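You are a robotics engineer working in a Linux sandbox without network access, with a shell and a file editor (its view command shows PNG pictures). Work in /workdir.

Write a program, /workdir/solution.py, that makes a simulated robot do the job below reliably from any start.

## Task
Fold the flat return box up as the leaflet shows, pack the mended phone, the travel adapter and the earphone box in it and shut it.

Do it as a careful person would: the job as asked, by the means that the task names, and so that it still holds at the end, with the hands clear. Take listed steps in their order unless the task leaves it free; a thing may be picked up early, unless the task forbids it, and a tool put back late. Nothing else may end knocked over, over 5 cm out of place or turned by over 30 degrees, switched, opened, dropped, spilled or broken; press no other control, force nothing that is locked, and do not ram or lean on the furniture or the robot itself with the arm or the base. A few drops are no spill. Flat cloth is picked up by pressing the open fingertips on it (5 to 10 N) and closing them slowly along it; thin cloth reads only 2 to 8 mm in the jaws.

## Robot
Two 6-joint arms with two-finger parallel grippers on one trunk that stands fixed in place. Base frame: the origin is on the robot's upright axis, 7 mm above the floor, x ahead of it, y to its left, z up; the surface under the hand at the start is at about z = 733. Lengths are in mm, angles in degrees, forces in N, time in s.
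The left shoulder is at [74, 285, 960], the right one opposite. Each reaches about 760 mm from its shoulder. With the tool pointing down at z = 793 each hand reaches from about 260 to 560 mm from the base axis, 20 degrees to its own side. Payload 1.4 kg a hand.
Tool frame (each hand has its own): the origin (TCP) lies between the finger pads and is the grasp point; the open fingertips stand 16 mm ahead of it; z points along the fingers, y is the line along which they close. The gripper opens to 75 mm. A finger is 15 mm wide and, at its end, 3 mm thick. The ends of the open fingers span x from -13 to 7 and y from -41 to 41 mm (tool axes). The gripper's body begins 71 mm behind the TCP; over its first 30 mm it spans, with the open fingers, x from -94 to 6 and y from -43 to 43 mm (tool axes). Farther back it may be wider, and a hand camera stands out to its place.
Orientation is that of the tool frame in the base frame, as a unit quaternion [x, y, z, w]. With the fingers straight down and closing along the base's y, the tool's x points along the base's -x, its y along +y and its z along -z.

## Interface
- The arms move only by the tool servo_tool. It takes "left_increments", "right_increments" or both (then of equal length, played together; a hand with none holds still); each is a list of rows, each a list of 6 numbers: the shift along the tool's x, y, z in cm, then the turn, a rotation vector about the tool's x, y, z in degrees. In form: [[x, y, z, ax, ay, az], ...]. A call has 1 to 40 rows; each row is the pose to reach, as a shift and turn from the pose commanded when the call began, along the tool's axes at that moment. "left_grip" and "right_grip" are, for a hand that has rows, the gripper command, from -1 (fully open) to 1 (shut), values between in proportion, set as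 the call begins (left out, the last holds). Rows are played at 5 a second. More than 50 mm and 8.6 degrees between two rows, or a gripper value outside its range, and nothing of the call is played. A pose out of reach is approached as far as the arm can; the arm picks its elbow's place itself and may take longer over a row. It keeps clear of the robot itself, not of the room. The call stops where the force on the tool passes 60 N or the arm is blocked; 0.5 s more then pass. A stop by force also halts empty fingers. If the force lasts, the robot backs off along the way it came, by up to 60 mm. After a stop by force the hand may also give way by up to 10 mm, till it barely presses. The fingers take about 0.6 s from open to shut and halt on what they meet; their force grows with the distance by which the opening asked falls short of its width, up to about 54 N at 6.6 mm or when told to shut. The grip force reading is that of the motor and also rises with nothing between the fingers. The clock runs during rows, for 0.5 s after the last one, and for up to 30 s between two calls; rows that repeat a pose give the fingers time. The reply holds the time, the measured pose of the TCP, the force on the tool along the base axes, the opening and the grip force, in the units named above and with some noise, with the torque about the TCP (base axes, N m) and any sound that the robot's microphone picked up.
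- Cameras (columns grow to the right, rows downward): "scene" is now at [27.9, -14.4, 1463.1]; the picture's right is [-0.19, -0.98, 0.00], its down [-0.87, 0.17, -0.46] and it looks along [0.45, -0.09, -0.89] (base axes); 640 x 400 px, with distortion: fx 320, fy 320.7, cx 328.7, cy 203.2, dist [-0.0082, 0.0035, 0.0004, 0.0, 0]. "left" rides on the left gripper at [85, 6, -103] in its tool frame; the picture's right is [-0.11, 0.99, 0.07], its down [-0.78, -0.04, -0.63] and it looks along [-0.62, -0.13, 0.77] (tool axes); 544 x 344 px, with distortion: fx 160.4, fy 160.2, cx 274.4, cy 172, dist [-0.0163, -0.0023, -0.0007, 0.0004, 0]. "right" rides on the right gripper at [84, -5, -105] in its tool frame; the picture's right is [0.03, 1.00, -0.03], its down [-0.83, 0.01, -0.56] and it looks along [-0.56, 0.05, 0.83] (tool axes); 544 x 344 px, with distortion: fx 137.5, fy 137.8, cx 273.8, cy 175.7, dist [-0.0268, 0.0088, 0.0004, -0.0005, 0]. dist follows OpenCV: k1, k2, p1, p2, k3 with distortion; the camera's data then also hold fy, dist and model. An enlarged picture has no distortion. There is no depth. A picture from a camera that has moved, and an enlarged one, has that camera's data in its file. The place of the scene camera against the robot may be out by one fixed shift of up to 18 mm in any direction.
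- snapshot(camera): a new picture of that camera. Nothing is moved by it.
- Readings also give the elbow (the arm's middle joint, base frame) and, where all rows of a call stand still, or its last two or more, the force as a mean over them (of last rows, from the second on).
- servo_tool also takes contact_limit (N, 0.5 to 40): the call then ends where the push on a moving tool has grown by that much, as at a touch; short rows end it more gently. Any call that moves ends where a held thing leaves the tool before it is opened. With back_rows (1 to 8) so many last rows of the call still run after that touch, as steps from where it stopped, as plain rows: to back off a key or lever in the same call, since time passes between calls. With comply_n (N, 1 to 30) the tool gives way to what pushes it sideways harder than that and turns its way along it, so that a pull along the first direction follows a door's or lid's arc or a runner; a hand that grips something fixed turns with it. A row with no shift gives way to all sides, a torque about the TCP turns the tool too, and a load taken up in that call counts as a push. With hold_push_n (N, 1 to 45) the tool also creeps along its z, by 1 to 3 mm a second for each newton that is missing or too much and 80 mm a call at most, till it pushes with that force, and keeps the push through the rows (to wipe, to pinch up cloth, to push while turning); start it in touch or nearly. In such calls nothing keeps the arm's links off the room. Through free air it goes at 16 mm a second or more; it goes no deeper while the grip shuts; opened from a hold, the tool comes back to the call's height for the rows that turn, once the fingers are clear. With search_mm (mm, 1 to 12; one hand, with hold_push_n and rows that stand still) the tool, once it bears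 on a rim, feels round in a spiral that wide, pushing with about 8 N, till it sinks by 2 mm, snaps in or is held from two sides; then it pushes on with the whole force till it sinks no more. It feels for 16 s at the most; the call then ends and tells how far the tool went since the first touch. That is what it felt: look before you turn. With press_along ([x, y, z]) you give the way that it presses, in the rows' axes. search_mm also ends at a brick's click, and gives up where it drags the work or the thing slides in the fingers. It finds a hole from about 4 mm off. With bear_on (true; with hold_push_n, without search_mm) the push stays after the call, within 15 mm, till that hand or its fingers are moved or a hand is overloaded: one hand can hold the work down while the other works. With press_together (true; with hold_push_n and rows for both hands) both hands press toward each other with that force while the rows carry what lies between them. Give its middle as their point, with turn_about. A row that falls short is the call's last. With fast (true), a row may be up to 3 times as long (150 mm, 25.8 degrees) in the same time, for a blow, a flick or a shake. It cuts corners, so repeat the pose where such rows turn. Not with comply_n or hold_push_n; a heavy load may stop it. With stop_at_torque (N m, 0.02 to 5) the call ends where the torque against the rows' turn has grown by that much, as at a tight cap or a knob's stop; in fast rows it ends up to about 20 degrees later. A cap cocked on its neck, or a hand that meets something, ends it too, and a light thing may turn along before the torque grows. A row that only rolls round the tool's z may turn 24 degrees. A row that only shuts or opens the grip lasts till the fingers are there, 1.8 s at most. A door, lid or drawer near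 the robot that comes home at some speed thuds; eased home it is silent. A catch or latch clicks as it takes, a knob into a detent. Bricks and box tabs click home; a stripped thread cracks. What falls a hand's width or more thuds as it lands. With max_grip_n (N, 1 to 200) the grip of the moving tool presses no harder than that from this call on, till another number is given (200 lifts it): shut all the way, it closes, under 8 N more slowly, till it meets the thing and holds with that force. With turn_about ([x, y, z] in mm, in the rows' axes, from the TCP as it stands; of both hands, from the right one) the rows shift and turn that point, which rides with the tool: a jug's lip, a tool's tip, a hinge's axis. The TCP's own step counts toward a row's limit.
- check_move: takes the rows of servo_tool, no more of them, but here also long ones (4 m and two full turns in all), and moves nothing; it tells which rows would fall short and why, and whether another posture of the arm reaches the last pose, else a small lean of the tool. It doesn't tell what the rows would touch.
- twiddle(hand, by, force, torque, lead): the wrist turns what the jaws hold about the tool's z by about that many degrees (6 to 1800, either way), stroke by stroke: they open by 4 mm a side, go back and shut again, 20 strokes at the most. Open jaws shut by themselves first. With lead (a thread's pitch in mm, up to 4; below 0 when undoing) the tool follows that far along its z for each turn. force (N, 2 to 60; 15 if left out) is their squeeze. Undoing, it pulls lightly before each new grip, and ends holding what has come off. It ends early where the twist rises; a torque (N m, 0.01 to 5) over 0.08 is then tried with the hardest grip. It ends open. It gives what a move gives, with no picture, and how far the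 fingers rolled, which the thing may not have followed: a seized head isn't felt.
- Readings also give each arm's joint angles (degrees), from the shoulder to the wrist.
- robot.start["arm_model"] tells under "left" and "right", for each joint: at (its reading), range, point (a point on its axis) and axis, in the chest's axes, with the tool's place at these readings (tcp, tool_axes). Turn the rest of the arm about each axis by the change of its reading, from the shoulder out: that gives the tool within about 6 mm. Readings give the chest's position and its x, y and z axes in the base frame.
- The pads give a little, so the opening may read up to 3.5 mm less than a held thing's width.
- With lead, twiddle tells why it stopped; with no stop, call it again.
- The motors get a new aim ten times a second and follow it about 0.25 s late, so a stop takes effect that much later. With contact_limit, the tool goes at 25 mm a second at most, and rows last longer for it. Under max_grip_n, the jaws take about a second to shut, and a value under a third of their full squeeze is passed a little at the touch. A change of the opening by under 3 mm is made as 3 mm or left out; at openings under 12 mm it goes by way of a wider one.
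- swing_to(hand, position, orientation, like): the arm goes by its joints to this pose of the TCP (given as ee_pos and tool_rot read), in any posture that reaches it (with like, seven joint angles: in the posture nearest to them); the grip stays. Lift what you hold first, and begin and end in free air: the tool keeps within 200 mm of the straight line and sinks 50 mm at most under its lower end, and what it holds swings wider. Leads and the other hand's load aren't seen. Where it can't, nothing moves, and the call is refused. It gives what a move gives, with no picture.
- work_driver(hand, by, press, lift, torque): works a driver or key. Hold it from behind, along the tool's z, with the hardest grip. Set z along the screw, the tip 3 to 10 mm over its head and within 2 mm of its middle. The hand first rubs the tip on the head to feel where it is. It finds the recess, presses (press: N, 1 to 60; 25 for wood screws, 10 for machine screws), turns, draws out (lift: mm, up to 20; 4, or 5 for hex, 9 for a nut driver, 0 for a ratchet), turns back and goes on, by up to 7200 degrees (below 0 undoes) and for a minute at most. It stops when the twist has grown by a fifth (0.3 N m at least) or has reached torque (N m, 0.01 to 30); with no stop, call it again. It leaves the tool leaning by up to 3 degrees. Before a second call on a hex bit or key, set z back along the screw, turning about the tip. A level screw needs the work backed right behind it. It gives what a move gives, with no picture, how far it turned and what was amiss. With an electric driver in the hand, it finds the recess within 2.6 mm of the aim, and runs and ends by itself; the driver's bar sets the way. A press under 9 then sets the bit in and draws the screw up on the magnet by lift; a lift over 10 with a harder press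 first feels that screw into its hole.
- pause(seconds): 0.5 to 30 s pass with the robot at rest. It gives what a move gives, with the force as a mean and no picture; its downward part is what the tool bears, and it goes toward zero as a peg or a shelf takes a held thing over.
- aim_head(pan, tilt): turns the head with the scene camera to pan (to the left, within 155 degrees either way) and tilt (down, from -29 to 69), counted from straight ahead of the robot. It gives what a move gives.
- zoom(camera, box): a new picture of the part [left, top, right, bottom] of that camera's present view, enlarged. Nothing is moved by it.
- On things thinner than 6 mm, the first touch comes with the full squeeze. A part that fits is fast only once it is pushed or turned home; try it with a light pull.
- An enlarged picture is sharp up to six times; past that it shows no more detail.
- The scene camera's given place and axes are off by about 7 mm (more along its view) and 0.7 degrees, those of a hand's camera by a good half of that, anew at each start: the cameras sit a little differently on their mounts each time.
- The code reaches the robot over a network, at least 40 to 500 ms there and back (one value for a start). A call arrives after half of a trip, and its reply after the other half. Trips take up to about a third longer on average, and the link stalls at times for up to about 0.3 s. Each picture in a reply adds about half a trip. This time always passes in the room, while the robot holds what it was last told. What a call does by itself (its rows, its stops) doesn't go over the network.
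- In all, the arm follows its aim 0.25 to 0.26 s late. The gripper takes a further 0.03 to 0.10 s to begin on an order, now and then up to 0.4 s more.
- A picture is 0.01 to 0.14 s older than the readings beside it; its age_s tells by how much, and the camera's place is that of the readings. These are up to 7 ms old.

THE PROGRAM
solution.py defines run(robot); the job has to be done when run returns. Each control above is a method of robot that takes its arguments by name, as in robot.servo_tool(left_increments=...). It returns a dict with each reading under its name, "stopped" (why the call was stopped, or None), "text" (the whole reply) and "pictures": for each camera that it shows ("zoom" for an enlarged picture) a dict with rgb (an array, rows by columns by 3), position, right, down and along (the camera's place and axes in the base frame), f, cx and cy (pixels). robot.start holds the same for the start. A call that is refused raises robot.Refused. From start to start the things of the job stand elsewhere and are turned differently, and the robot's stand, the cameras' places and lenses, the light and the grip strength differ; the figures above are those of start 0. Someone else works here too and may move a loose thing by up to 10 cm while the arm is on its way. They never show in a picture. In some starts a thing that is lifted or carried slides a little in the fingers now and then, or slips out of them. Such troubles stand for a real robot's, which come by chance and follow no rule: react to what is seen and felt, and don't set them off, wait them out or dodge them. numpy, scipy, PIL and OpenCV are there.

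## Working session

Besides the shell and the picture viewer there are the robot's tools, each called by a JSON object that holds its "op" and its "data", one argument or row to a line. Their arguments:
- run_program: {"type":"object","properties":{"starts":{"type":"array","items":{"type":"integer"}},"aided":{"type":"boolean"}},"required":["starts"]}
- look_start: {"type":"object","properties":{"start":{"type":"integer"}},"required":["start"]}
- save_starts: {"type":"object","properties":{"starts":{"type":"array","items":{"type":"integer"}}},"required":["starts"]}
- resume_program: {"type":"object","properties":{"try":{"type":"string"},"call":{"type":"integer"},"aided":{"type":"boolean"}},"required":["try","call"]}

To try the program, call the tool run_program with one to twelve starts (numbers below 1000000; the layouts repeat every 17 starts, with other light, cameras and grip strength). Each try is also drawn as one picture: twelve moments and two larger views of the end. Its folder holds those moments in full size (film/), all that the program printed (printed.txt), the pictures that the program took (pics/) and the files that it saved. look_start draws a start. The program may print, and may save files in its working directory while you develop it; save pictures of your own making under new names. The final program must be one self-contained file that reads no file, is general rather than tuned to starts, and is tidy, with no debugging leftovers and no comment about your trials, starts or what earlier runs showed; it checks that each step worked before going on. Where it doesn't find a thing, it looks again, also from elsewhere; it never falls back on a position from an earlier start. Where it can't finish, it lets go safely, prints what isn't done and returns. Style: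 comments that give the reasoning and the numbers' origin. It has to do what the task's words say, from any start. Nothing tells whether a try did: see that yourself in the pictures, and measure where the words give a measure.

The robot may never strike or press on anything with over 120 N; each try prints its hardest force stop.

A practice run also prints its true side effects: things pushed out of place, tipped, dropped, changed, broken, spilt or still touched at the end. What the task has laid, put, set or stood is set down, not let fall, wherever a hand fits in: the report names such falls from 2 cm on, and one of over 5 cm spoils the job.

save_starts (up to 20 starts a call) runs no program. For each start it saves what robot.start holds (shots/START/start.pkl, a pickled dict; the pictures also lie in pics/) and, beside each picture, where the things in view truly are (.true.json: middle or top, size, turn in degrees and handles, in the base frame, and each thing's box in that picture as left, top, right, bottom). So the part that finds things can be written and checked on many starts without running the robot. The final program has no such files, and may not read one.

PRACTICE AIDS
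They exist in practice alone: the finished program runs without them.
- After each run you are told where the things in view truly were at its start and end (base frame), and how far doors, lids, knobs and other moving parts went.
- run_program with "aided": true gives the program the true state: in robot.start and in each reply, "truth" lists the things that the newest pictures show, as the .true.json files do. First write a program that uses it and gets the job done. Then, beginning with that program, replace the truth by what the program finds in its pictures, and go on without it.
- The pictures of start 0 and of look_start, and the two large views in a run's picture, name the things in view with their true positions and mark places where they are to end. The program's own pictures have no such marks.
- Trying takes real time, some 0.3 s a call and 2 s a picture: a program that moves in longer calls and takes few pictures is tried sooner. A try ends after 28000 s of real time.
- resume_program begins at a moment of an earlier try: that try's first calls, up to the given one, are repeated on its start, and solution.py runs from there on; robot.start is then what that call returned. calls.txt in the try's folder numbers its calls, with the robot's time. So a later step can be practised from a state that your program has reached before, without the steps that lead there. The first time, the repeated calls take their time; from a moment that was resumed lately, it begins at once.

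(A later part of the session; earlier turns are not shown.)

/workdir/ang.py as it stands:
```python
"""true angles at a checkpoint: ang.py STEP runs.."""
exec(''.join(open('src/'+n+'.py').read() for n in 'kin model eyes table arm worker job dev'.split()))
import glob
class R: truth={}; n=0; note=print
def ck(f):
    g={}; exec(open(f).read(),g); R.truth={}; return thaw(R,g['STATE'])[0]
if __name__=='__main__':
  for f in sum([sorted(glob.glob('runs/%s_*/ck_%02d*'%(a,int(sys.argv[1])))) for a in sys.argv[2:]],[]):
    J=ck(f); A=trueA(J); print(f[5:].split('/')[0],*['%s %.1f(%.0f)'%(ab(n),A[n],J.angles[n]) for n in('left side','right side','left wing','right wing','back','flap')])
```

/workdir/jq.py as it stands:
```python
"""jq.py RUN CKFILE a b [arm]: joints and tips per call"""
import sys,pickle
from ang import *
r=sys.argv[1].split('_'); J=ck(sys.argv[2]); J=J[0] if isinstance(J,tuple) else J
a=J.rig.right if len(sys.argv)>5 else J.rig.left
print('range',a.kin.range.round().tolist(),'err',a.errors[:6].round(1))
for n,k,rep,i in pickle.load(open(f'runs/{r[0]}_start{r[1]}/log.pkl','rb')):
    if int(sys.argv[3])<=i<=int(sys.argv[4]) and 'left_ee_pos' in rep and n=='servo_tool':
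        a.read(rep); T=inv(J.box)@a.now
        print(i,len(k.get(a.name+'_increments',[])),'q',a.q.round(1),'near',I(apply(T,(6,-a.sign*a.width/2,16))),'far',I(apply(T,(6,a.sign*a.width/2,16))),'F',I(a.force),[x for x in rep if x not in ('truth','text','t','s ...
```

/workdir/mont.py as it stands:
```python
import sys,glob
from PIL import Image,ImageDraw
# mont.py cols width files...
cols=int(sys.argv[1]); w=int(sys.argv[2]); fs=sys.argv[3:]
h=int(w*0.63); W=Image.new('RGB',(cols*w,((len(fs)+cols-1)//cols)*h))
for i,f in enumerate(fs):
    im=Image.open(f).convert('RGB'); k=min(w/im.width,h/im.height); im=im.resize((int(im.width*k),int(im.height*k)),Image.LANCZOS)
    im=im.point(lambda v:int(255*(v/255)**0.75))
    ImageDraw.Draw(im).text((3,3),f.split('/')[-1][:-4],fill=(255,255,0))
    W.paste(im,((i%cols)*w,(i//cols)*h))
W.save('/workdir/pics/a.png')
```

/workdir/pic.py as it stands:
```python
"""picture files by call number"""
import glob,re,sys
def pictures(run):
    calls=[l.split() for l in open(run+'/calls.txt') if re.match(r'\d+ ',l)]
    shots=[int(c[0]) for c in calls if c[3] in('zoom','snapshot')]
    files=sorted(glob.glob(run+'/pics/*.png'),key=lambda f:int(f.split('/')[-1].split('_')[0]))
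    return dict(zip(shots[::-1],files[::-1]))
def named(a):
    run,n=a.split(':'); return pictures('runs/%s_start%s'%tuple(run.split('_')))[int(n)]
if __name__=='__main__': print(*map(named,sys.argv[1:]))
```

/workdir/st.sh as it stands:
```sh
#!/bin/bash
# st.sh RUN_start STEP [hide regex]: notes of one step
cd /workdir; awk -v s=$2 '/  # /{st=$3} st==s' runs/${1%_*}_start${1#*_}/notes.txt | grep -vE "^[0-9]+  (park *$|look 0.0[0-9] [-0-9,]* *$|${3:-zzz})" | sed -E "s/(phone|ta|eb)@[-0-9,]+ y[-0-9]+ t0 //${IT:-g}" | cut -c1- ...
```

```bash
cd /workdir && python3 mont.py 2 640 $(python3 pic.py 135_95:463 135_95:464 136_95:481 136_95:482) ; ./st.sh 136_95 16 | sed -n 32,62p | cut -c1-120; python3 jq.py 135_95 runs/135_start95/ck_16_440.txt 459 461 | cut -c1-100
```

```text
493  bend -36,15,103 near 14,17 p 0,0,-2 l -43,20,96 F 2,-1,1 w56 back=88.9 lid=66.4 flap=58.1 
498  look 0.01 0,0,1 back 92/90 lid 66/67 flap 62/61
498  bend -46,17,97 near 13,20 p 0,0,0 l -45,20,95 F 2,0,0 w56 back=89.8 lid=67.1 flap=61.2 
501  look 0.01 0,0,0 back 92/90 lid 72/71 flap 64/64
501  bend -34,17,92 near 5,6 p 1,0,0 l -36,18,93 F -3,0,2 w56 lid=71.3 flap=63.6 
506 LOOK! 0.01 0,0,0 back 92/90 lid 74/73 flap 112/64
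506  bend -30,16,90 near 3,6 p 3,-1,-2 l -35,17,87 F -4,1,1 w56 back=90.5 lid=73.4 
511  look 0.01 0,0,0 back 92/90 lid 77/74 flap 77/76
511  bend -26,17,88 near 1,2 p 5,0,-1 l -33,17,85 F -7,2,2 w56 flap=76.4 
516 LOOK! 0.01 0,0,0 back 91/90 lid 78/74 flap 113/78
516  bend -23,15,86 near 0,2 p 8,-2,-3 l -32,18,83 F -11,2,3 w57 lid=74.4 flap=77.7 
521  look 0.01 0,0,-1 back 89/90 lid 82/76 flap 73/74
521  bend -21,14,85 near 1,2 p 11,-3,-4 l -32,18,78 F -11,3,5 w57 lid=76.5 flap=73.6 
526  look 0.01 0,0,-1 back 90/90 lid 82/79 flap 70/70
526  bend -24,12,83 near 2,4 p 14,-5,-4 l -33,19,74 F -15,5,4 w57 front=90.2 lid=78.6 flap=70.0 rfe=90.1 
531  look 0.01 1,0,-1 back 89/90 lid 83/78 flap 70/72
531  bend -27,15,81 near 2,5 p 15,-6,-3 l -33,19,76 F -16,3,4 w57 flap=71.5 
536  look 0.12 1,0,-1 back 85/90 lid 86/78 flap 69/72
536  bend -18,17,80 near 4,5 p 18,-9,-5 l -31,19,76 F -20,3,6 w58 lid=77.9 
541 LOOK! 0.13 0,0,0 back 83/90 lid 89/78 flap 64/71
542 LOOK! 0.02 4,1,-1 back 90/90 lid 81/78 flap 69/71
542  bend -28,18,78 near 5,8 p 21,-10,-6 l -36,17,75 F -25,4,7 w58 BOX -4,-1,1 
547 LOOK! 0.78 -29,-10,-3 back 75/89 lid 47/77 flap 129/75
548 LOOK! 0.02 2,0,-2 back 88/89 lid 81/77 flap 110/75
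548  bend -60,17,76 near 4,5 p 18,-7,-4 l -34,19,86 F -17,0,5 w57 top=89.9 inner=89.3 back=89.4 lid=77.0 flap=74.8 
549 STOP left hand out of reach, approached as far as the arm can: row 5 (row 5: the arm would meet the other arm; short
549 AT shut:1443 bend_flap:1827 follow:842 move:824 play:792
550 STOP stopped in row 3 (left hand): the arm was blocked (hand on something outside); the commanded pose is now the me
558  park front=89.4 back=51.2 lid=46.3 flap=57.4 lbe=87.4 rbe=86.6 BOX -38,56,-27 
559 LOOK! 0.63 42,-22,35 rock 0/0 back 43/51 lid 28/46 flap 105/57
560  look 0.01 0,0,0 rock 0/0 back 53/51 lid 45/46 flap 57/57
range [[-148.0, 173.0], [-88.0, 118.0], [2.0, 175.0], [-88.0, 88.0], [2.0, 178.0], [-118.0, 118.0]] 
459 15 q [ 22.9  61.1  44.2  39.4  62.2 -64.2] near 158,49,93 far 226,50,117 F 0,1,0 ["left joints a
460 34 q [ 27.5  34.6  85.9  50.8  41.9 -53.1] near -88,48,138 far -20,45,114 F 0,-1,3 ["left joints
461 0 q [ 27.5  35.2  85.9  52.2  41.7 -53.1] near -93,50,135 far -26,47,109 F 0,0,3 ["right joints 
```

View /workdir/pics/a.png

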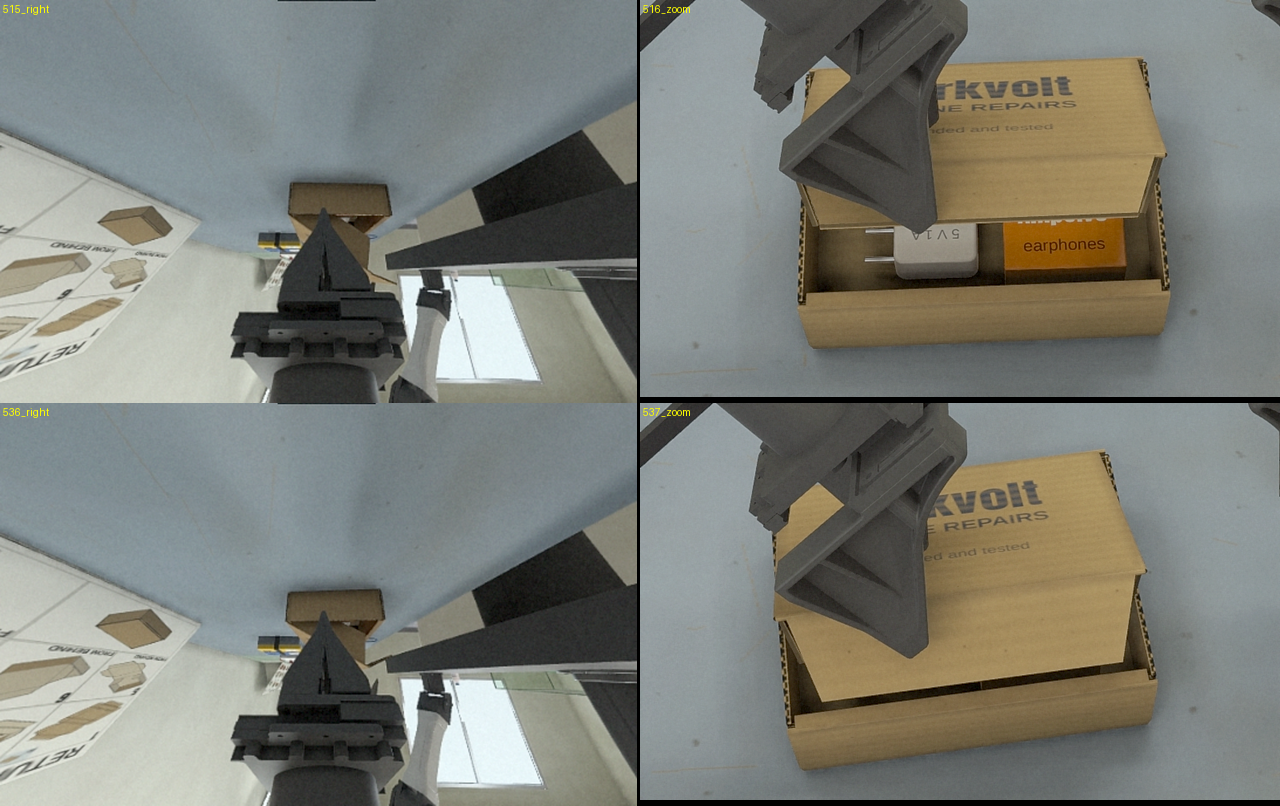

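```bash
cd /workdir && ls && wc src/*.py && cat b.sh mk.sh
```

```text
__pycache__
an1.py
ang.py
b.sh
bg.py
cal1.py
cal2.py
cal3.py
cal4.py
cal5.py
dry.py
ed.py
ev.py
ev2.py
ev3.py
exp
f.py
f2.py
fine.py
geo.py
it.py
items.pkl
jq.py
lay.py
lg.py
lk.py
lk2.py
lk3.py
lv.py
mf.py
mk.sh
mkitems.py
mont.py
mv.py
off.py
old
ortho.py
pic.py
pics
pin.py
q.py
reach.py
recal.py
runs
scan.py
sh.sh
shots
side.py
solution.py
src
st.sh
start0
stops.py
su.sh
t.py
t1.py
t2.py
t3.py
t4.py
t5.py
t6.py
t7.py
t_.py
tips.py
tr.py
var.sh
   302   2039  15933 src/arm.py
    77    376   5470 src/dev.py
   313   2299  17499 src/eyes.py
   738   5568  44163 src/job.py
   129    558   4121 src/kin.py
    89    677   4749 src/model.py
    50    429   3349 src/table.py
   293   2063  16891 src/worker.py
  1991  14009 112175 total
#!/bin/bash
# b.sh settings [ck] : apply /tmp/e.py if present, then build; a failure leaves an empty program
cd /workdir; ( if [ -f /tmp/e.py ]; then PYTHONPATH=. python3 /tmp/e.py && mv /tmp/e.py /tmp/e_done.py; fi ) && ./mk.sh "$@" && echo built || echo "def run(robot): raise SystemError" > solution.py
#!/bin/bash
# mk.sh "python settings" [checkpoint]
cd /workdir
(cd src; cat kin.py model.py eyes.py table.py arm.py worker.py job.py dev.py; cd ..; echo "$1"; [ -n "$2" ] && cat $2) > /workdir/solution.py
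python3 -m py_compile /workdir/solution.py
```

```bash
cd /workdir && cat src/job.py
```

```text
# ---------------------------------------------------------------- the job
# How far ahead the box stands (mm), and which of its points must be over the table. The hands work between the
# shoulder plate (x = 230) and the end of their reach (630), so the box comes nearer for the work on its lid.
FOR_SIDES, FOR_FRONT, FOR_WINGS, FOR_FLAP, FOR_SHUTTING = (430, -55), (430, -205), (325, -5), (325, -45), (420, -100)
# Where the other hand pins the card meanwhile (x, y, heading, leans), clear of the working hand and the raised panels.
PIN_FOR_SIDES, PIN_FOR_ROLL = (-22, 32, 180, -7, 20), (25, 39, 125, 4, 22)
PIN_FOR_WINGS, PIN_FOR_FLAP = (180, 30, 125, -10, 28), (-10, 20, 95, 0, 30)
GRASP_HEIGHT = 8.0   # mm: the fingertips stay above the cables that lie beside the phone
RAISED = 15.0        # mm: a fingertip gets under an edge that stands so high


class Job(Worker):
    """The steps. Each returns whether a look confirmed it, and may be called again."""

    def square_up(self):
        """Lay the blank square to the robot, and calibrate the arms there."""
        self.find_blank()
        if not self.is_at(self.square_place(), 15, 8, 6):
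            self.calibrate(SURVEY_POSES[:3])
            self.lay_square()
            self.find_blank()
        self.calibrate(SURVEY_POSES)
        return self.is_at(self.square_place(), 25, 25, 10)

    def side_up(self, arm):
        name = self.side_of(arm)
        rest, ears = self.angles[name], [name.replace("side", end + " ear") for end in ("front", "back")]
        self.working = {name: (0, 110), **dict.fromkeys(ears, (-60, 10))}
        if self.attempt and self.angles[self.side_of(self.rig.left)] < 5:          # something may have been put beside it
            self.lay_square()
        elif self.attempt and arm is self.rig.right and self.facing > 0:
            self.bring(*FOR_SIDES)
        self.hold(self.rig.other(arm), *PIN_FOR_SIDES)
        if self.rise(name) < RAISED:
            self.pry_side(arm)
            self.look(None, {name: (0, 25, 70)})          # on a slippery table the card gives way
        self.travel({arm: self.at(attitude(180, 0, 35, arm.sign), (0, arm.sign * 155, 5))}, height=60, grip=0)
        # Angle, part of the width, N toward the crease, N round it. The first two slide along the table. Past 140 degrees
        # the ears have to give way, which takes 15 N. A crease keeps 0.55 of a bend that lasts 2.5 s.
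        steps = np.array([(2, 1.15, 0, -3), (3, 0.88, 3, -3), (25, 0.8, 2.5, 3.5), (45, 0.75, 1, 5), (70, 0.68, 0, 5),
                          (95, 0.65, 0, 5), (115, 0.68, 0.5, 6), (135, 0.72, 1, 7), (155, 0.72, 1.5, 22)])
        if rest > 20:
            steps[:, 2:] *= np.clip((steps[:, :1] - rest) / 40, 0, 1)
        self.fold_up(arm, steps, 2.5 if rest < 70 else 0.5)
        return self.check(arm, {name: 90, **dict.fromkeys(ears, -35)})[name] > 83 - self.attempt

    def ear_in(self, arm, end):
        side, name = arm.name + " side", f"{arm.name} {end} ear"
        self.working = {side: (55, 95), name: (-50, 105)}
        self.bring(*FOR_SIDES)
        self.hold(self.rig.other(arm), *PIN_FOR_SIDES)
        through = self.fold_ear(arm, end)
        if end == "back":
            self.right_side(arm)
        seen = self.check(arm, {name: 82 if through else 20})
        return through and seen[name] > 70 - 3 * self.attempt

    def front_up(self):
        arm, holder = self.rig.arms
        self.working = {"front": (0, 95), "top": (0, 95), "inner": (0, 100)}
        if "click" not in self.rig.heard:
            self.bring(*FOR_FRONT)
            if self.attempt:
                self.look_at_front(arm, {name: (0, self.angles[name], 100) for name in self.working})
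            if self.rise("inner") < 28:          # a push on an edge that stands higher raises the wall
                self.rock_on_front()
                self.park(holder)
                if self.look_at_front(arm, {"front": (0, 22, 50)})["front"] < 13:
                    return False
            self.hold(holder, *PIN_FOR_ROLL)
            try:
                self.roll_front(arm)
                self.click_home(arm, holder)
            finally:          # unlatched, the wall springs open and would wedge itself in the jaws
                self.rig.move({arm: arm.stay()}, push={arm: NO_PUSH}, grip={arm: 70}, dwell=4, max_grip_n=200)
            self.let_up(arm, (0, 0, 115 - self.tip(arm)[2]))
            self.say("off", arm)  # DEV
        self.park(arm, holder)
        walls = {name: (50, self.angles[name], 95) for name in FOLDS if "side" in name}
        self.look(None, {**walls, "front": (40, 90, 95), "top": (50, 90, 95), "inner": (40, 90, 100)})
        if self.angles["front"] < 62:          # it springs back to 52 degrees
            self.rig.heard = ""
            return False
        self.angles.update({"front": 90, "top": 90, "inner": 90, "left front ear": 90, "right front ear": 90})
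        # Tabs that only stand on the floor look the same as those in their slots, but they haven't clicked.
        return "click" in self.rig.heard

    def back_up(self):
        arm, holder = self.rig.arms
        self.working = {"rock": (0, 70)}
        if self.angles["rock"] < 10:
            self.bring(*FOR_WINGS)
        self.hold(holder, *PIN_FOR_WINGS)
        self.fold_back(arm)
        return self.check(arm, {"rock": 44})["rock"] > 33

    def wing_in(self, arm):
        name, rock = arm.name + " wing", self.angles["rock"]
        self.working = {name: (0, 105), "rock": (rock - 8, rock + 4)}
        if self.angles[name] < 30:
            self.raise_wing(arm)
            if self.check(arm, {name: 45})[name] < 30:
                return False
        self.hold(self.rig.other(arm), *PIN_FOR_WINGS)
        self.travel({arm: self.at(attitude(180, -12, 35, arm.sign), (198, arm.sign * 138, 18))}, grip=0)
        # Angle, part of the width, N toward the crease, N round it.
        steps = [(22, 1.0, 0, 0), (45, 0.8, 0.5, 2), (70, 0.75, 0, 4.5), (95, 0.7, 0, 5), (125, 0.72, 1, 6), (152, 0.72, 1.5, 6)]
        # A wing that stays short of 90 degrees may land on the side's rim: it passes it by only 1.3 mm.
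        self.fold_up(arm, steps, 4, 198, 87.2, 41, -12)
        return self.check(arm, {name: 93})[name] > 88 - self.attempt

    def flap_in(self):
        arm, holder = self.rig.arms
        self.bring(*FOR_FLAP)
        self.hold(holder, *PIN_FOR_FLAP)
        if self.attempt:
            self.look_at_lid((0, 30, 75))
        self.fold_flap(arm)
        return self.look_at_lid((0, 57, 75))["flap"] > 42

    def look_at_lid(self, flap):
        """The left hand's camera sees the open lid in profile. flap is (least, expected, most)."""
        arm, lid = self.rig.left, self.angles["lid"]
        self.travel({arm: self.at(attitude(90, -14, 25), (150, 170, 130))}, height=max(130, self.tip(arm)[2]), grip=0)
        return self.look(arm, {"rock": (0, 0, 60), "back": (0, 43, 95), "lid": (-15, lid if lid > 12 else 0, 100), "flap": flap})

    def stand_tray(self):
        arm, other = self.rig.arms
        self.release()
        self.park(other)
        self.right_tray(arm)
        self.angles.update(back=self.angles["back"] + self.angles["rock"], rock=0.0)
        self.let_up(arm, (0, 0, 70))
        angles = self.look_at_lid((-1, 0, 1))
        return angles["rock"] < 8 and angles["back"] > 25

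    def fold_ear(self, arm, end):
        s, e = arm.sign, -1 if end == "front" else 1
        side, name = arm.name + " side", f"{arm.name} {end} ear"
        path, forces = [], []
        for angle in (-45, -10, 22, 45, 68, 90) + ((116, 141) if end == "front" else (105, 117)):
            part = np.clip(angle / 90, 0, 1)
            axes = attitude(50, 0, 22 - 12 * part, s) if e < 0 else attitude(180 - 45 * part, -20, 25 - 10 * part, s)
            panel = panel_poses({side: min(self.angles[side], 92) - 3 * part, name: angle})[name]
            # A low push tips the side in least: the ear's corner would else dip into the seams that it passes over.
            path.append(self.at(axes, apply(panel, (e * 106, s * np.interp(angle, (45, 90), (107, 120)), np.interp(angle, (-45, 30), (-34, -5))))))
            forces.append(self.along(panel[:3, 2] * 2.0 * (angle > 0)))
        self.travel({arm: path[0]}, height=80)
        self.rig.move({arm: path[1:]}, push={arm: forces[1:]}, speed=70, dwell=1)
        self.say("ear", arm)  # DEV
        self.rig.take(self.rig.robot.pause(seconds=5))
        lack = np.linalg.norm(apply(arm.now, TIP) - apply(arm.goal, TIP))
        self.rig.move({arm: path[-3:1:-1]}, push={arm: NO_PUSH}, speed=90)
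        self.say("ear free %.0f" % lack, arm)  # DEV
        return lack < 22

    def right_side(self, arm):
        """The ears have pulled the side outward, which lifts their ends above the front wall: push it upright again."""
        path = [self.at(attitude(180, 0, 30, arm.sign), (0, arm.sign * y, 27)) for y in (135, 93, 135)]
        self.travel({arm: path[0]}, height=75)
        self.rig.move({arm: path[1]}, push={arm: self.along((0, -4 * arm.sign, 0))}, speed=50, dwell=10)
        self.say("upright", arm)  # DEV
        self.rig.move({arm: path[2]}, push={arm: NO_PUSH}, speed=40)

    def roll_front(self, arm):
        """Raise the front wall, and push its top and inner wall over and down until the jaws stand astride it.

        Sticky pads don't slide on the card, so the fingertip stays 40 mm from the last crease all the way. Pushed
        nearer to that crease, the inner wall would jam where its tabs have to ride over the floor.
        """
        rig = self.rig
        # Rows: x and z of the inner fingertip, opening, lean, and for the roll the N inward and downward.
        if self.angles["front"] + self.angles["top"] + self.angles["inner"] < 90:
            self.travel({arm: self.on_front(arm, -190, 6, 0, -5)}, height=self.rise("inner") + 25, grip=0)
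            path = [(-172, 4, 0, -10), (-155, 30, 0, -16), (-128, 60, 0, -20), (-100, 82, 0, -20)]
            over = [(-85, 89, 30, -20, 2, 0), (-69, 94, 64, -20, 3, 0), (-47, 89, 64, -18, 4, 2), (-31, 77, 64, -16, 3, 4.5),
                    (-26, 56, 62, -10, 1, 5.5), (-27, 45, 50, -7, 1, 5.5)]
        else:          # folded before and sprung half way back: the outer finger raises it
            self.travel({arm: self.on_front(arm, -44, 45, 72, -14)}, height=110, grip=72)
            path = [(-30, 52, 72, -16), (-12, 64, 72, -24)]
            over = [(-28, 58, 50, -24, 6, 0), (-28, 45, 47, -14, 5, 3)]
        rig.move({arm: [self.on_front(arm, *p) for p in path]}, push={arm: self.along((3, 0, 0))}, speed=60)
        self.say("front up", arm)  # DEV
        self.angles.update(front=52, top=56, inner=50)          # where it springs back to
        for *place, inward, down in over + [(-32, 34, 43, -5, 2, 6), (-44, 22, 31, -3, 2, 7), (-48, 16, 26, -2, 2, 20)]:
            rig.move({arm: self.on_front(arm, *place)}, push={arm: self.along((inward, 0, -down))}, grip={arm: place[2]}, speed=45)
            self.say("roll", arm)  # DEV

    def fold_flap(self, arm):
        """Draw the lid up with the far finger, take the flap in the jaws and tip it toward the tray while the lid goes down."""
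        rig, s = self.rig, arm.sign

        def flap(slope, fold):
            return self.box @ panel_poses({"back": slope, "flap": fold})["flap"]

        def hook(slope, away=0.0):
            end = apply(inv(self.box) @ flap(slope, self.angles["flap"]), (293.5, s * 25, 0))
            return self.at(attitude(90, -8, 25, s), end + away * EX, (0, s * 32, -4))
        slope = self.angles["back"] + 0.75 * self.angles["lid"]
        self.travel({arm: hook(slope, 14)}, height=self.rise("flap") + 35, grip=64)
        self.say("behind flap", arm)  # DEV
        slopes = np.linspace(slope, 68, 5)
        rig.move({arm: [hook(a, -2) for a in slopes]}, push={arm: [self.along(rot(-EY, a) @ (-3, 0, 1)) for a in slopes]}, speed=50, dwell=1)
        self.say("lid up", arm)  # DEV
        if DRY: self.angles.update(back=75, flap=23)  # DEV
        held = inv(flap(75, 23)) @ self.at(attitude(90, -8, 25, s), apply(inv(self.box) @ flap(75, 23), (263, s * 17, CARD / 2)))
        rig.move({arm: flap(75, 23) @ held}, push={arm: NO_PUSH}, grip={arm: 30}, speed=30, dwell=2)
        rig.move({arm: arm.goal}, grip={arm: 0}, dwell=5, max_grip_n=30)
        self.say("pinch", arm)  # DEV
        # A slight pull keeps the crease between back wall and lid straight.
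        bends = [(68, 36), (60, 50), (52, 66), (44, 82), (38, 96), (34, 108)]
        rig.move({arm: [flap(*b) @ held for b in bends]}, push={arm: [self.along(rot(-EY, b[0]) @ (3, 0, -1)) for b in bends]}, speed=60, dwell=10)
        self.say("flap", arm)  # DEV
        if DRY: self.angles.update(back=43, flap=55)  # DEV
        rig.move({arm: [flap(*b) @ held for b in ((40, 85), (44, 60))]}, push={arm: NO_PUSH}, speed=60)
        rig.move({arm: arm.goal}, grip={arm: 40}, dwell=3, max_grip_n=200)
        self.let_up(arm, (-8, 10, 65))
        self.say("flap free", arm)  # DEV

    def swing_lid(self, arm):
        """Take the flap between the open jaws and draw the lid over with the far finger.

        The back wall has to be up before the lid's own crease reaches 60 degrees, or the wings jam on the back ears.
        A fresh crease is stiff enough for that. If it is worked already, the finger starts deeper and drags the wall up.
        """
        rest, start = self.angles["lid"], self.angles["back"] + self.angles["lid"]
        worked, path, forces = np.clip((rest - 20) / 30, 0, 1), [], []
        for slope in np.linspace(start, 152, 12):
            back = min(90, slope - rest - np.interp(slope - start, (0, 55), (0, 12)))
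            reach = np.interp(slope, (75, 110), (18, 28)) + worked * np.interp(slope, (115, 150), (19, 0))
            path.append(self.astride(arm, back, slope - back, reach, np.interp(slope, (45, 80, 110, 135, 152), (-8, -16, -12, 6, 22))))
            forces.append(self.along((-1.6, 0, np.interp(slope, (45, 100), (0, 2 * worked - 1.5)))))          # down, or the box tips
        behind = self.along(np.interp(start, (40, 100), (28, 16)) * EX)          # the flap comes midway between the jaws
        self.travel({arm: shifted(path[0], behind)}, height=self.rise("flap") + 25, grip=72)
        self.say("astride", arm)  # DEV
        path[0] = shifted(path[0], self.along(4 * EX))          # it meets the lid rising: pushed level, that would act as a strut
        if FINE:  # DEV
            for p, f in zip(path[:-1], forces): self.rig.move({arm: p}, push={arm: f}, speed=50); self.say("fine " + I(apply(inv(self.box) @ p, TIP)) + " lid at " + I(apply(inv(boxT(self, 1)), self.robot.truth["lid"]["centre"])), arm)  # DEV
            path, forces = path[-1:], forces[-1:]  # DEV
        self.rig.move({arm: path}, push={arm: forces}, speed=50, dwell=1)
        self.say("swing", arm)  # DEV

    def plant(self, arm, x, y, heading, lean):
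        """Stand the shut fingers on the table against a wall of the box, as a stop for it."""
< truncated lines 247-495 >
...m.stay(), beside(arm, x, 143, self.tip(arm)[2])] for arm in arms},
                     push={arm: [-5 * EZ, squeeze[arm] - 3.5 * EZ] for arm in arms}, speed=25, dwell=1)
            self.say("squeeze", arms[0]); self.say("squeeze", arms[1])  # DEV
            motion = [blend(self.box, to, s) @ inv(self.box) for s in np.linspace(0.1, 1, 10)]
            rig.move({arm: [m @ arm.goal for m in motion] for arm in arms},
                     push={arm: [m[:3, :3] @ squeeze[arm] - down * EZ for m in motion] for arm in arms}, speed=45, dwell=1)
            self.box = to
            rig.insist(arms, dict.fromkeys(arms, NO_PUSH), FLAT)
            self.say("shoved", arms[0]); self.say("shoved", arms[1])  # DEV
            rig.move({arm: [shifted(arm.stay(), self.along((0, y * arm.sign, z))) for y, z in ((0, 0), (8, 8), (12, 45))] for arm in arms},
                     push=dict.fromkeys(arms, NO_PUSH), speed=60)
            self.look()

    def fold_up(self, arm, steps, seconds, x=0.0, crease=HALF_Y, width=WALL, pitch=0):
        """With the fingertips behind a side or wing, press it far over for a while, since it springs half way back."""
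        s = arm.sign

        def place(angle, radius=0.65):
            axes = attitude(180, pitch, np.clip(65 - 0.3 * angle, 20, 35), s)
            return self.at(axes, self.on_side(arm, angle, radius * width, 3, x, crease))
        forces = [self.along(rot(EX, s * a) @ (0, -s * inward, turning)) for a, _, inward, turning in steps]
        self.rig.move({arm: [place(a, r) for a, r, _, _ in steps]}, push={arm: forces}, speed=45)
        self.say("up", arm)  # DEV
        self.rig.take(self.robot.pause(seconds=seconds))
        self.say("folded", arm)  # DEV
        if self.tip(arm)[2] < 5:
            raise Failed("the finger has slipped off the card")
        self.rig.move({arm: [place(120), place(85), place(50, 0.8), place(35, 1.35)]}, push={arm: NO_PUSH}, speed=70)
        self.say("free", arm)  # DEV

    def astride(self, arm, back, lid, reach, lean, width=72.0):
        """The pose with the open jaws over the flap's crease and the far fingertip so far past it, outside the lid."""
        s = arm.sign
        crease = apply(panel_poses({"back": back, "lid": lid})["lid"], (253.5, s * 22, CARD / 2))
        touch = crease + rot(-EY, max(back + lid, 90 - lean)) @ (-reach, 0, -CARD / 2)
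        return self.at(rot(EY, lean) @ attitude(90, 0, np.interp(back + lid, (100, 135), (31, 41)), s), touch, (6, s * width / 2, 16))

    def on_front(self, arm, x, z, width, lean):
        """The pose with the jaws across the front wall, and the fingertip on the box's inner side at x, z."""
        return self.at(rot(EY, lean) @ attitude(90, 0, 25, arm.sign), (x, arm.sign * 55, z), (0, arm.sign * width / 2, 16))

    def click_home(self, arm, presser):
        """The jaws squeeze the double wall, which brings the tabs over their slots, and the other hand presses on its top."""
        rig, axes = self.rig, attitude(180, 0, 22, presser.sign)
        for turn, force in enumerate((34, 38, 42)):
            # Leaning outward, the inner finger lifts the tabs over the floor. The closed wall is 9.7 mm thick.
            for _ in range(5):
                rig.move({arm: [self.on_front(arm, -63, 16, 9, lean) for lean in (3, 3, -5, -5, -5, 1 + turn, 1 + turn)]},
                         push={arm: self.along((1, 0, -2))}, grip={arm: 0}, dwell=1, max_grip_n=200)
                self.say("squeeze", arm)  # DEV
                if DRY: arm.width = 8  # DEV
                if arm.width < 9.7:
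                    break
            if not 5 < arm.width < 11:
                raise Failed("the front wall has not closed between the jaws")
            if not turn:
                self.release()
                x = self.tip(arm)[0] + 4          # the box has followed the jaws; the pressing finger gives way to the front
                self.travel({presser: self.at(axes, (x, presser.sign * 50, 68))}, height=80)
                rig.move({presser: self.at(axes, (x, presser.sign * 50, 52))}, speed=35)
            rig.move({presser: presser.goal}, push={presser: -force * EZ}, dwell=1)
            self.say("press", presser)  # DEV
            if self.tip(presser)[2] < 33:
                raise Failed("the finger has slipped off the front wall")
            # Sticky pads hold the inner wall up until they open.
            rig.move({arm: arm.stay()}, push={arm: NO_PUSH}, grip={arm: 16}, dwell=4)
            self.say("loose", arm)  # DEV
            if "click" in rig.heard:
                break
            rig.move({presser: presser.goal}, push={presser: -8 * EZ}, dwell=1)
        self.let_up(presser, (0, 0, 25))
        self.say("pressed", presser)  # DEV

    def raise_wing(self, arm):
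        """One hand tips the tray back, so that the lid hovers. The other takes the wing in its jaws and bends it up."""
        rig, s, helper, rock = self.rig, arm.sign, self.rig.other(arm), self.angles["rock"]
        name = arm.name + " wing"

        def hook(angle, away=0.0):
            rim = apply(panel_poses({"rock": angle})["floor"], (-63, -s * 30, 51))
            return self.at(attitude(95, 0, 28, -s), rim + (9 + away, 0, -18))

        def jaws(hover, angle, away=0.0):
            grasp = tip_at(rot(EX, -s * 90) @ attitude(180, -12), (200, s * 104, CARD / 2))
            return shifted(self.box @ panel_poses({"back": hover, name: angle})[name] @ grasp, self.along((0, s * away, 0)))
        self.release()
        # Slippery jaws would squeeze the card out if it lay more than 38 degrees askew in them.
        self.travel({helper: hook(rock, 20), arm: jaws(4.5, 34, 32)}, height=110, grip={helper: 0, arm: 36})
        rig.move({helper: [hook(rock), hook(max(rock - 12, 29))]}, speed=30, dwell=1)          # it would topple at 26 degrees
        self.say("tipped", helper)  # DEV
        rig.settle(arm, 2.5)
        rig.move({arm: jaws(4.5, 34)}, speed=30, dwell=1)
        self.say("under", arm)  # DEV
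        rig.move({helper: hook(rock, 20)}, speed=60)
        rig.move({arm: arm.goal}, grip={arm: 0}, dwell=5)
        self.say("pinch", arm)  # DEV
        self.park(helper)
        rig.move({arm: [jaws(0, angle) for angle in (50, 70, 90, 105)]}, push={arm: -2 * EZ}, dwell=4)
        self.say("bent", arm)  # DEV
        rig.move({arm: jaws(0, 60)}, push={arm: NO_PUSH})
        rig.move({arm: arm.goal}, grip={arm: 24}, dwell=3)
        self.let_up(arm, (0, s * 30, 45))

    def carry(self, arm, item, target):
        """Take an item to just over its target (box frame): low, in case it slips out, and round the raised lid."""
        def go(stage):
            if abs(arm.width - item.size[1]) > 9:
                raise Failed(f"the {item.name} is not in the fingers")
            self.travel({arm: stage}, height=apply(stage, TIP)[2] - self.box[2, 3])
            self.say("carry", arm)  # DEV
        go(shifted(arm.goal, 35 * EZ))
        x, y, _ = self.tip(arm)
        if x > 40 and max(x, abs(y)) > HALF_Y:
            wide = np.sign(y) * max(abs(y), 195)
            go(shifted(arm.goal, self.along((0, wide - y, 10))))
            go(self.box @ shifted(target, (-10, wide - apply(target, TIP)[1], 55)))
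        before = self.box
        go(shifted(before @ target, 65 * EZ))
        self.look()
        if self.is_at(before, 6, 6, 3):          # the look without the hand in the way was the better one
            self.box = before
        go(shifted(self.box @ target, 65 * EZ))
        self.rig.settle(arm)
        self.rig.move({arm: shifted(self.box @ target, 10 * EZ)}, speed=50, dwell=1)
        self.rig.settle(arm, 2.5)
        self.say("low", arm)  # DEV

    def square_place(self):
        return self.table.station(*FOR_SIDES, 0 if self.facing > 0 else 180)

    def lay_square(self):
        to = self.square_place()
        for down in (0, 0, 4, 0):
            if not self.is_at(to, 12, 8, 5):
                self.release()
                self.shove(to, down)

    def bend_flap(self, arm):
        """The far finger slides along the lid toward its hinge, so that the near one bends the flap in.

        It takes 98 degrees to pass inside the front wall; over 125 would spoil the flap's spring, which keeps the lid shut.
        The near fingertip stays 26 mm under the lid: any deeper, the flap's edge would jam on its pad like a strut.
        """
        rig, lean, reach = self.rig, -1, 28
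        rig.move({arm: self.astride(arm, 88, 65, reach, lean, 56)}, push={arm: -1.5 * EZ}, grip={arm: 56}, speed=35, dwell=1)
        for turn in range(12):
            angles = self.look(arm, {"back": (75, 88, 92), "lid": (40, 66, 95), "flap": (45, self.angles["flap"], 130)})
            lid = self.box @ panel_poses(angles)["lid"]
            beyond, _, depth = apply(inv(lid) @ arm.now, (6, -arm.sign * arm.width / 2, 16)) - (253.5, 0, 0)
            self.say("bend " + I(apply(inv(self.box) @ arm.goal, TIP)) + " near " + I((beyond, depth)) + " p " + I(arm.push), arm)  # DEV
            if beyond < -4.5:
                return
            if beyond > 8:          # not yet on the flap; a degree of lean is a millimetre of depth
                lean += np.clip(depth - 26, -4, 4)
            step = np.clip((beyond + 7) / 2.5, 3.5, 10)
            reach += step
            rig.follow(arm, self.astride(arm, 88, 65, reach, lean, 56), self.along((0.1, 0, -0.06)) * step * (beyond < 15))
        raise Failed("the flap has not bent in")

    def lower_lid(self, arm, stop):
        """Swing the lid over until its flap hangs above the front wall; the stop then goes round the box."""
        rig = self.rig
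        self.park(stop)
        self.look_at_lid((52 - 8 * self.attempt, 57, 62 + 8 * self.attempt))
        self.plant(stop, -81, -5, 45, -15)
        self.swing_lid(arm)
        self.let_up(stop, (-12, -40, 8))
        axes = attitude(90, 0, 35, stop.sign)
        rig.move({stop: [self.at(axes, p) for p in ((-95, -150, 40), (20, -170, 75))]})
        angles = self.look(stop, {"back": (30, 90, 100), "lid": (0, 60, 85), "flap": (40, 58, 100)})
        if angles["back"] + angles["lid"] < 140:
            raise Failed("the lid has not followed the finger")
        rig.move({stop: [self.at(axes, p) for p in ((110, -150, 75), (110, -40, 75))]})

    def pry_side(self, arm):
        """Raise a flat side by some 30 degrees: the outer finger's pad presses against its edge and takes it up by friction.

        The hand leans back until the other finger hovers over the card. It then turns with the panel, since the tip
        rides over the edge once it stands 30 degrees askew on it. Opened any wider, it would meet the holding hand.
        """
        rig, holder, s, push = self.rig, self.rig.other(arm), arm.sign, 14 + self.attempt % 3
        edge, inward, axes = np.array([-15, s * 140.6, 0]), -s * EY, attitude(180, 0, 11, s)
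        pad = TIP + (0, s * 14, 0)
        pin, brace = holder.push, self.along(-0.5 * push * inward)          # on a slippery table 6 N slide the card

        def from_pin():          # if the card gives way, the holder goes with it
            return apply(inv(self.frame) @ arm.now, pad) - self.tip(holder) * FLAT
        self.travel({arm: self.at(axes, edge - 2 * inward + 25 * EZ, pad)}, height=65, grip=42)
        rig.move({arm: self.at(axes, edge - 2 * inward - EZ, pad)}, speed=40, dwell=1)
        rig.move({arm: shifted(arm.stay(), self.along(2 * inward - 2 * EZ))}, push={arm: self.along(5 * inward - 6 * EZ)})
        rig.move({arm: arm.goal}, grip={arm: 28}, dwell=3)          # this brings the tip to the edge even if it sticks on the table
        self.say("open", arm)  # DEV
        if from_pin()[2] > 8:
            raise Failed("something lies beside the card")
        rig.move({arm: shifted(arm.stay(), self.along(inward)), holder: holder.goal},
                 push={arm: self.along(push * inward - 5 * EZ), holder: pin + brace}, dwell=1)
        self.say("bear", arm)  # DEV
        bite = from_pin()
        if (bite + self.tip(holder) - edge) @ inward > 18:
            raise Failed("the finger has slipped over the card's edge")
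        for angle in (1, *range(5, 50, 4)):
            lifted = apply(turn_about(s * EX, (0, s * HALF_Y, 0), angle), edge) - edge
            place = self.at(rot(s * EX, min(angle, 18)) @ axes, bite + self.tip(holder) * FLAT + lifted, pad)
            # The push turns less than the path: it would hold down a panel that lags behind.
            fade = np.interp(angle, (6, 22, 50), (1, 0.8, 0.45))
            force = rot(s * EX, 0.72 * angle) @ (fade * push * inward + 4 * min(1.0, angle / 13) * EZ)
            rig.move({arm: place, holder: holder.goal}, push={arm: self.along(force), holder: pin + fade * brace}, speed=40)
            self.say("lift", arm)  # DEV
            way = from_pin() - bite
            if way[2] > 23 or way @ inward > 10 + 0.6 * way[2]:          # done, or slipped off
                break
        rig.take(self.robot.pause(seconds=2))
        rig.move({arm: arm.stay(), holder: holder.goal}, push={arm: NO_PUSH, holder: pin})
        self.let_up(arm, -14 * inward + 20 * EZ)
        self.say("let go", arm)  # DEV

    def rock_on_front(self):
        """Take the tray by its sides and tip it forward, so that the table starts the front wall's crease.

        That takes 0.3 N m, which is as much as one pinch holds with slippery pads: hence both hands.
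        """
        rig, arms, paths = self.rig, self.rig.arms, {}
        for arm in arms:
            grasp = tip_at(attitude(180, 7, 0, arm.sign), (-33, arm.sign * HALF_Y, 16))
            paths[arm] = [self.box @ turn_about(-EY, (-HALF_X, 0, 0), a) @ grasp for a in np.linspace(0, 50, 5)]
        self.release()
        self.travel({arm: shifted(paths[arm][0], 50 * EZ) for arm in arms}, grip=50)
        rig.move({arm: paths[arm][0] for arm in arms}, speed=60, dwell=1)
        rig.move({arm: paths[arm][0] for arm in arms}, grip=dict.fromkeys(arms, 0), dwell=6, max_grip_n=40)
        self.say("pinch", arm)  # DEV
        if not all(1 < arm.width < 5 for arm in arms):
            raise Failed("the sides are not between the fingers")
        rig.move({arm: paths[arm][1:] for arm in arms}, push=dict.fromkeys(arms, -1.5 * EZ), speed=45, dwell=8)
        self.say("tipped", arm)  # DEV
        rig.move({arm: paths[arm][-2::-1] for arm in arms}, push=dict.fromkeys(arms, NO_PUSH), speed=45, dwell=1)
        self.say("back", arm)  # DEV
        rig.move({arm: paths[arm][0] for arm in arms}, grip=dict.fromkeys(arms, 30), dwell=3, max_grip_n=200)
        rig.move({arm: shifted(arm.goal, 60 * EZ) for arm in arms})
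        self.angles.update({"left side": 90, "right side": 90})

    def look_at_front(self, arm, folds):
        """Only a view from the side tells the front's three folds apart."""
        self.travel({arm: self.at(attitude(90, 10, 25), (-100, 150, 110))}, height=110, grip=0)
        return self.look(arm, folds)
```

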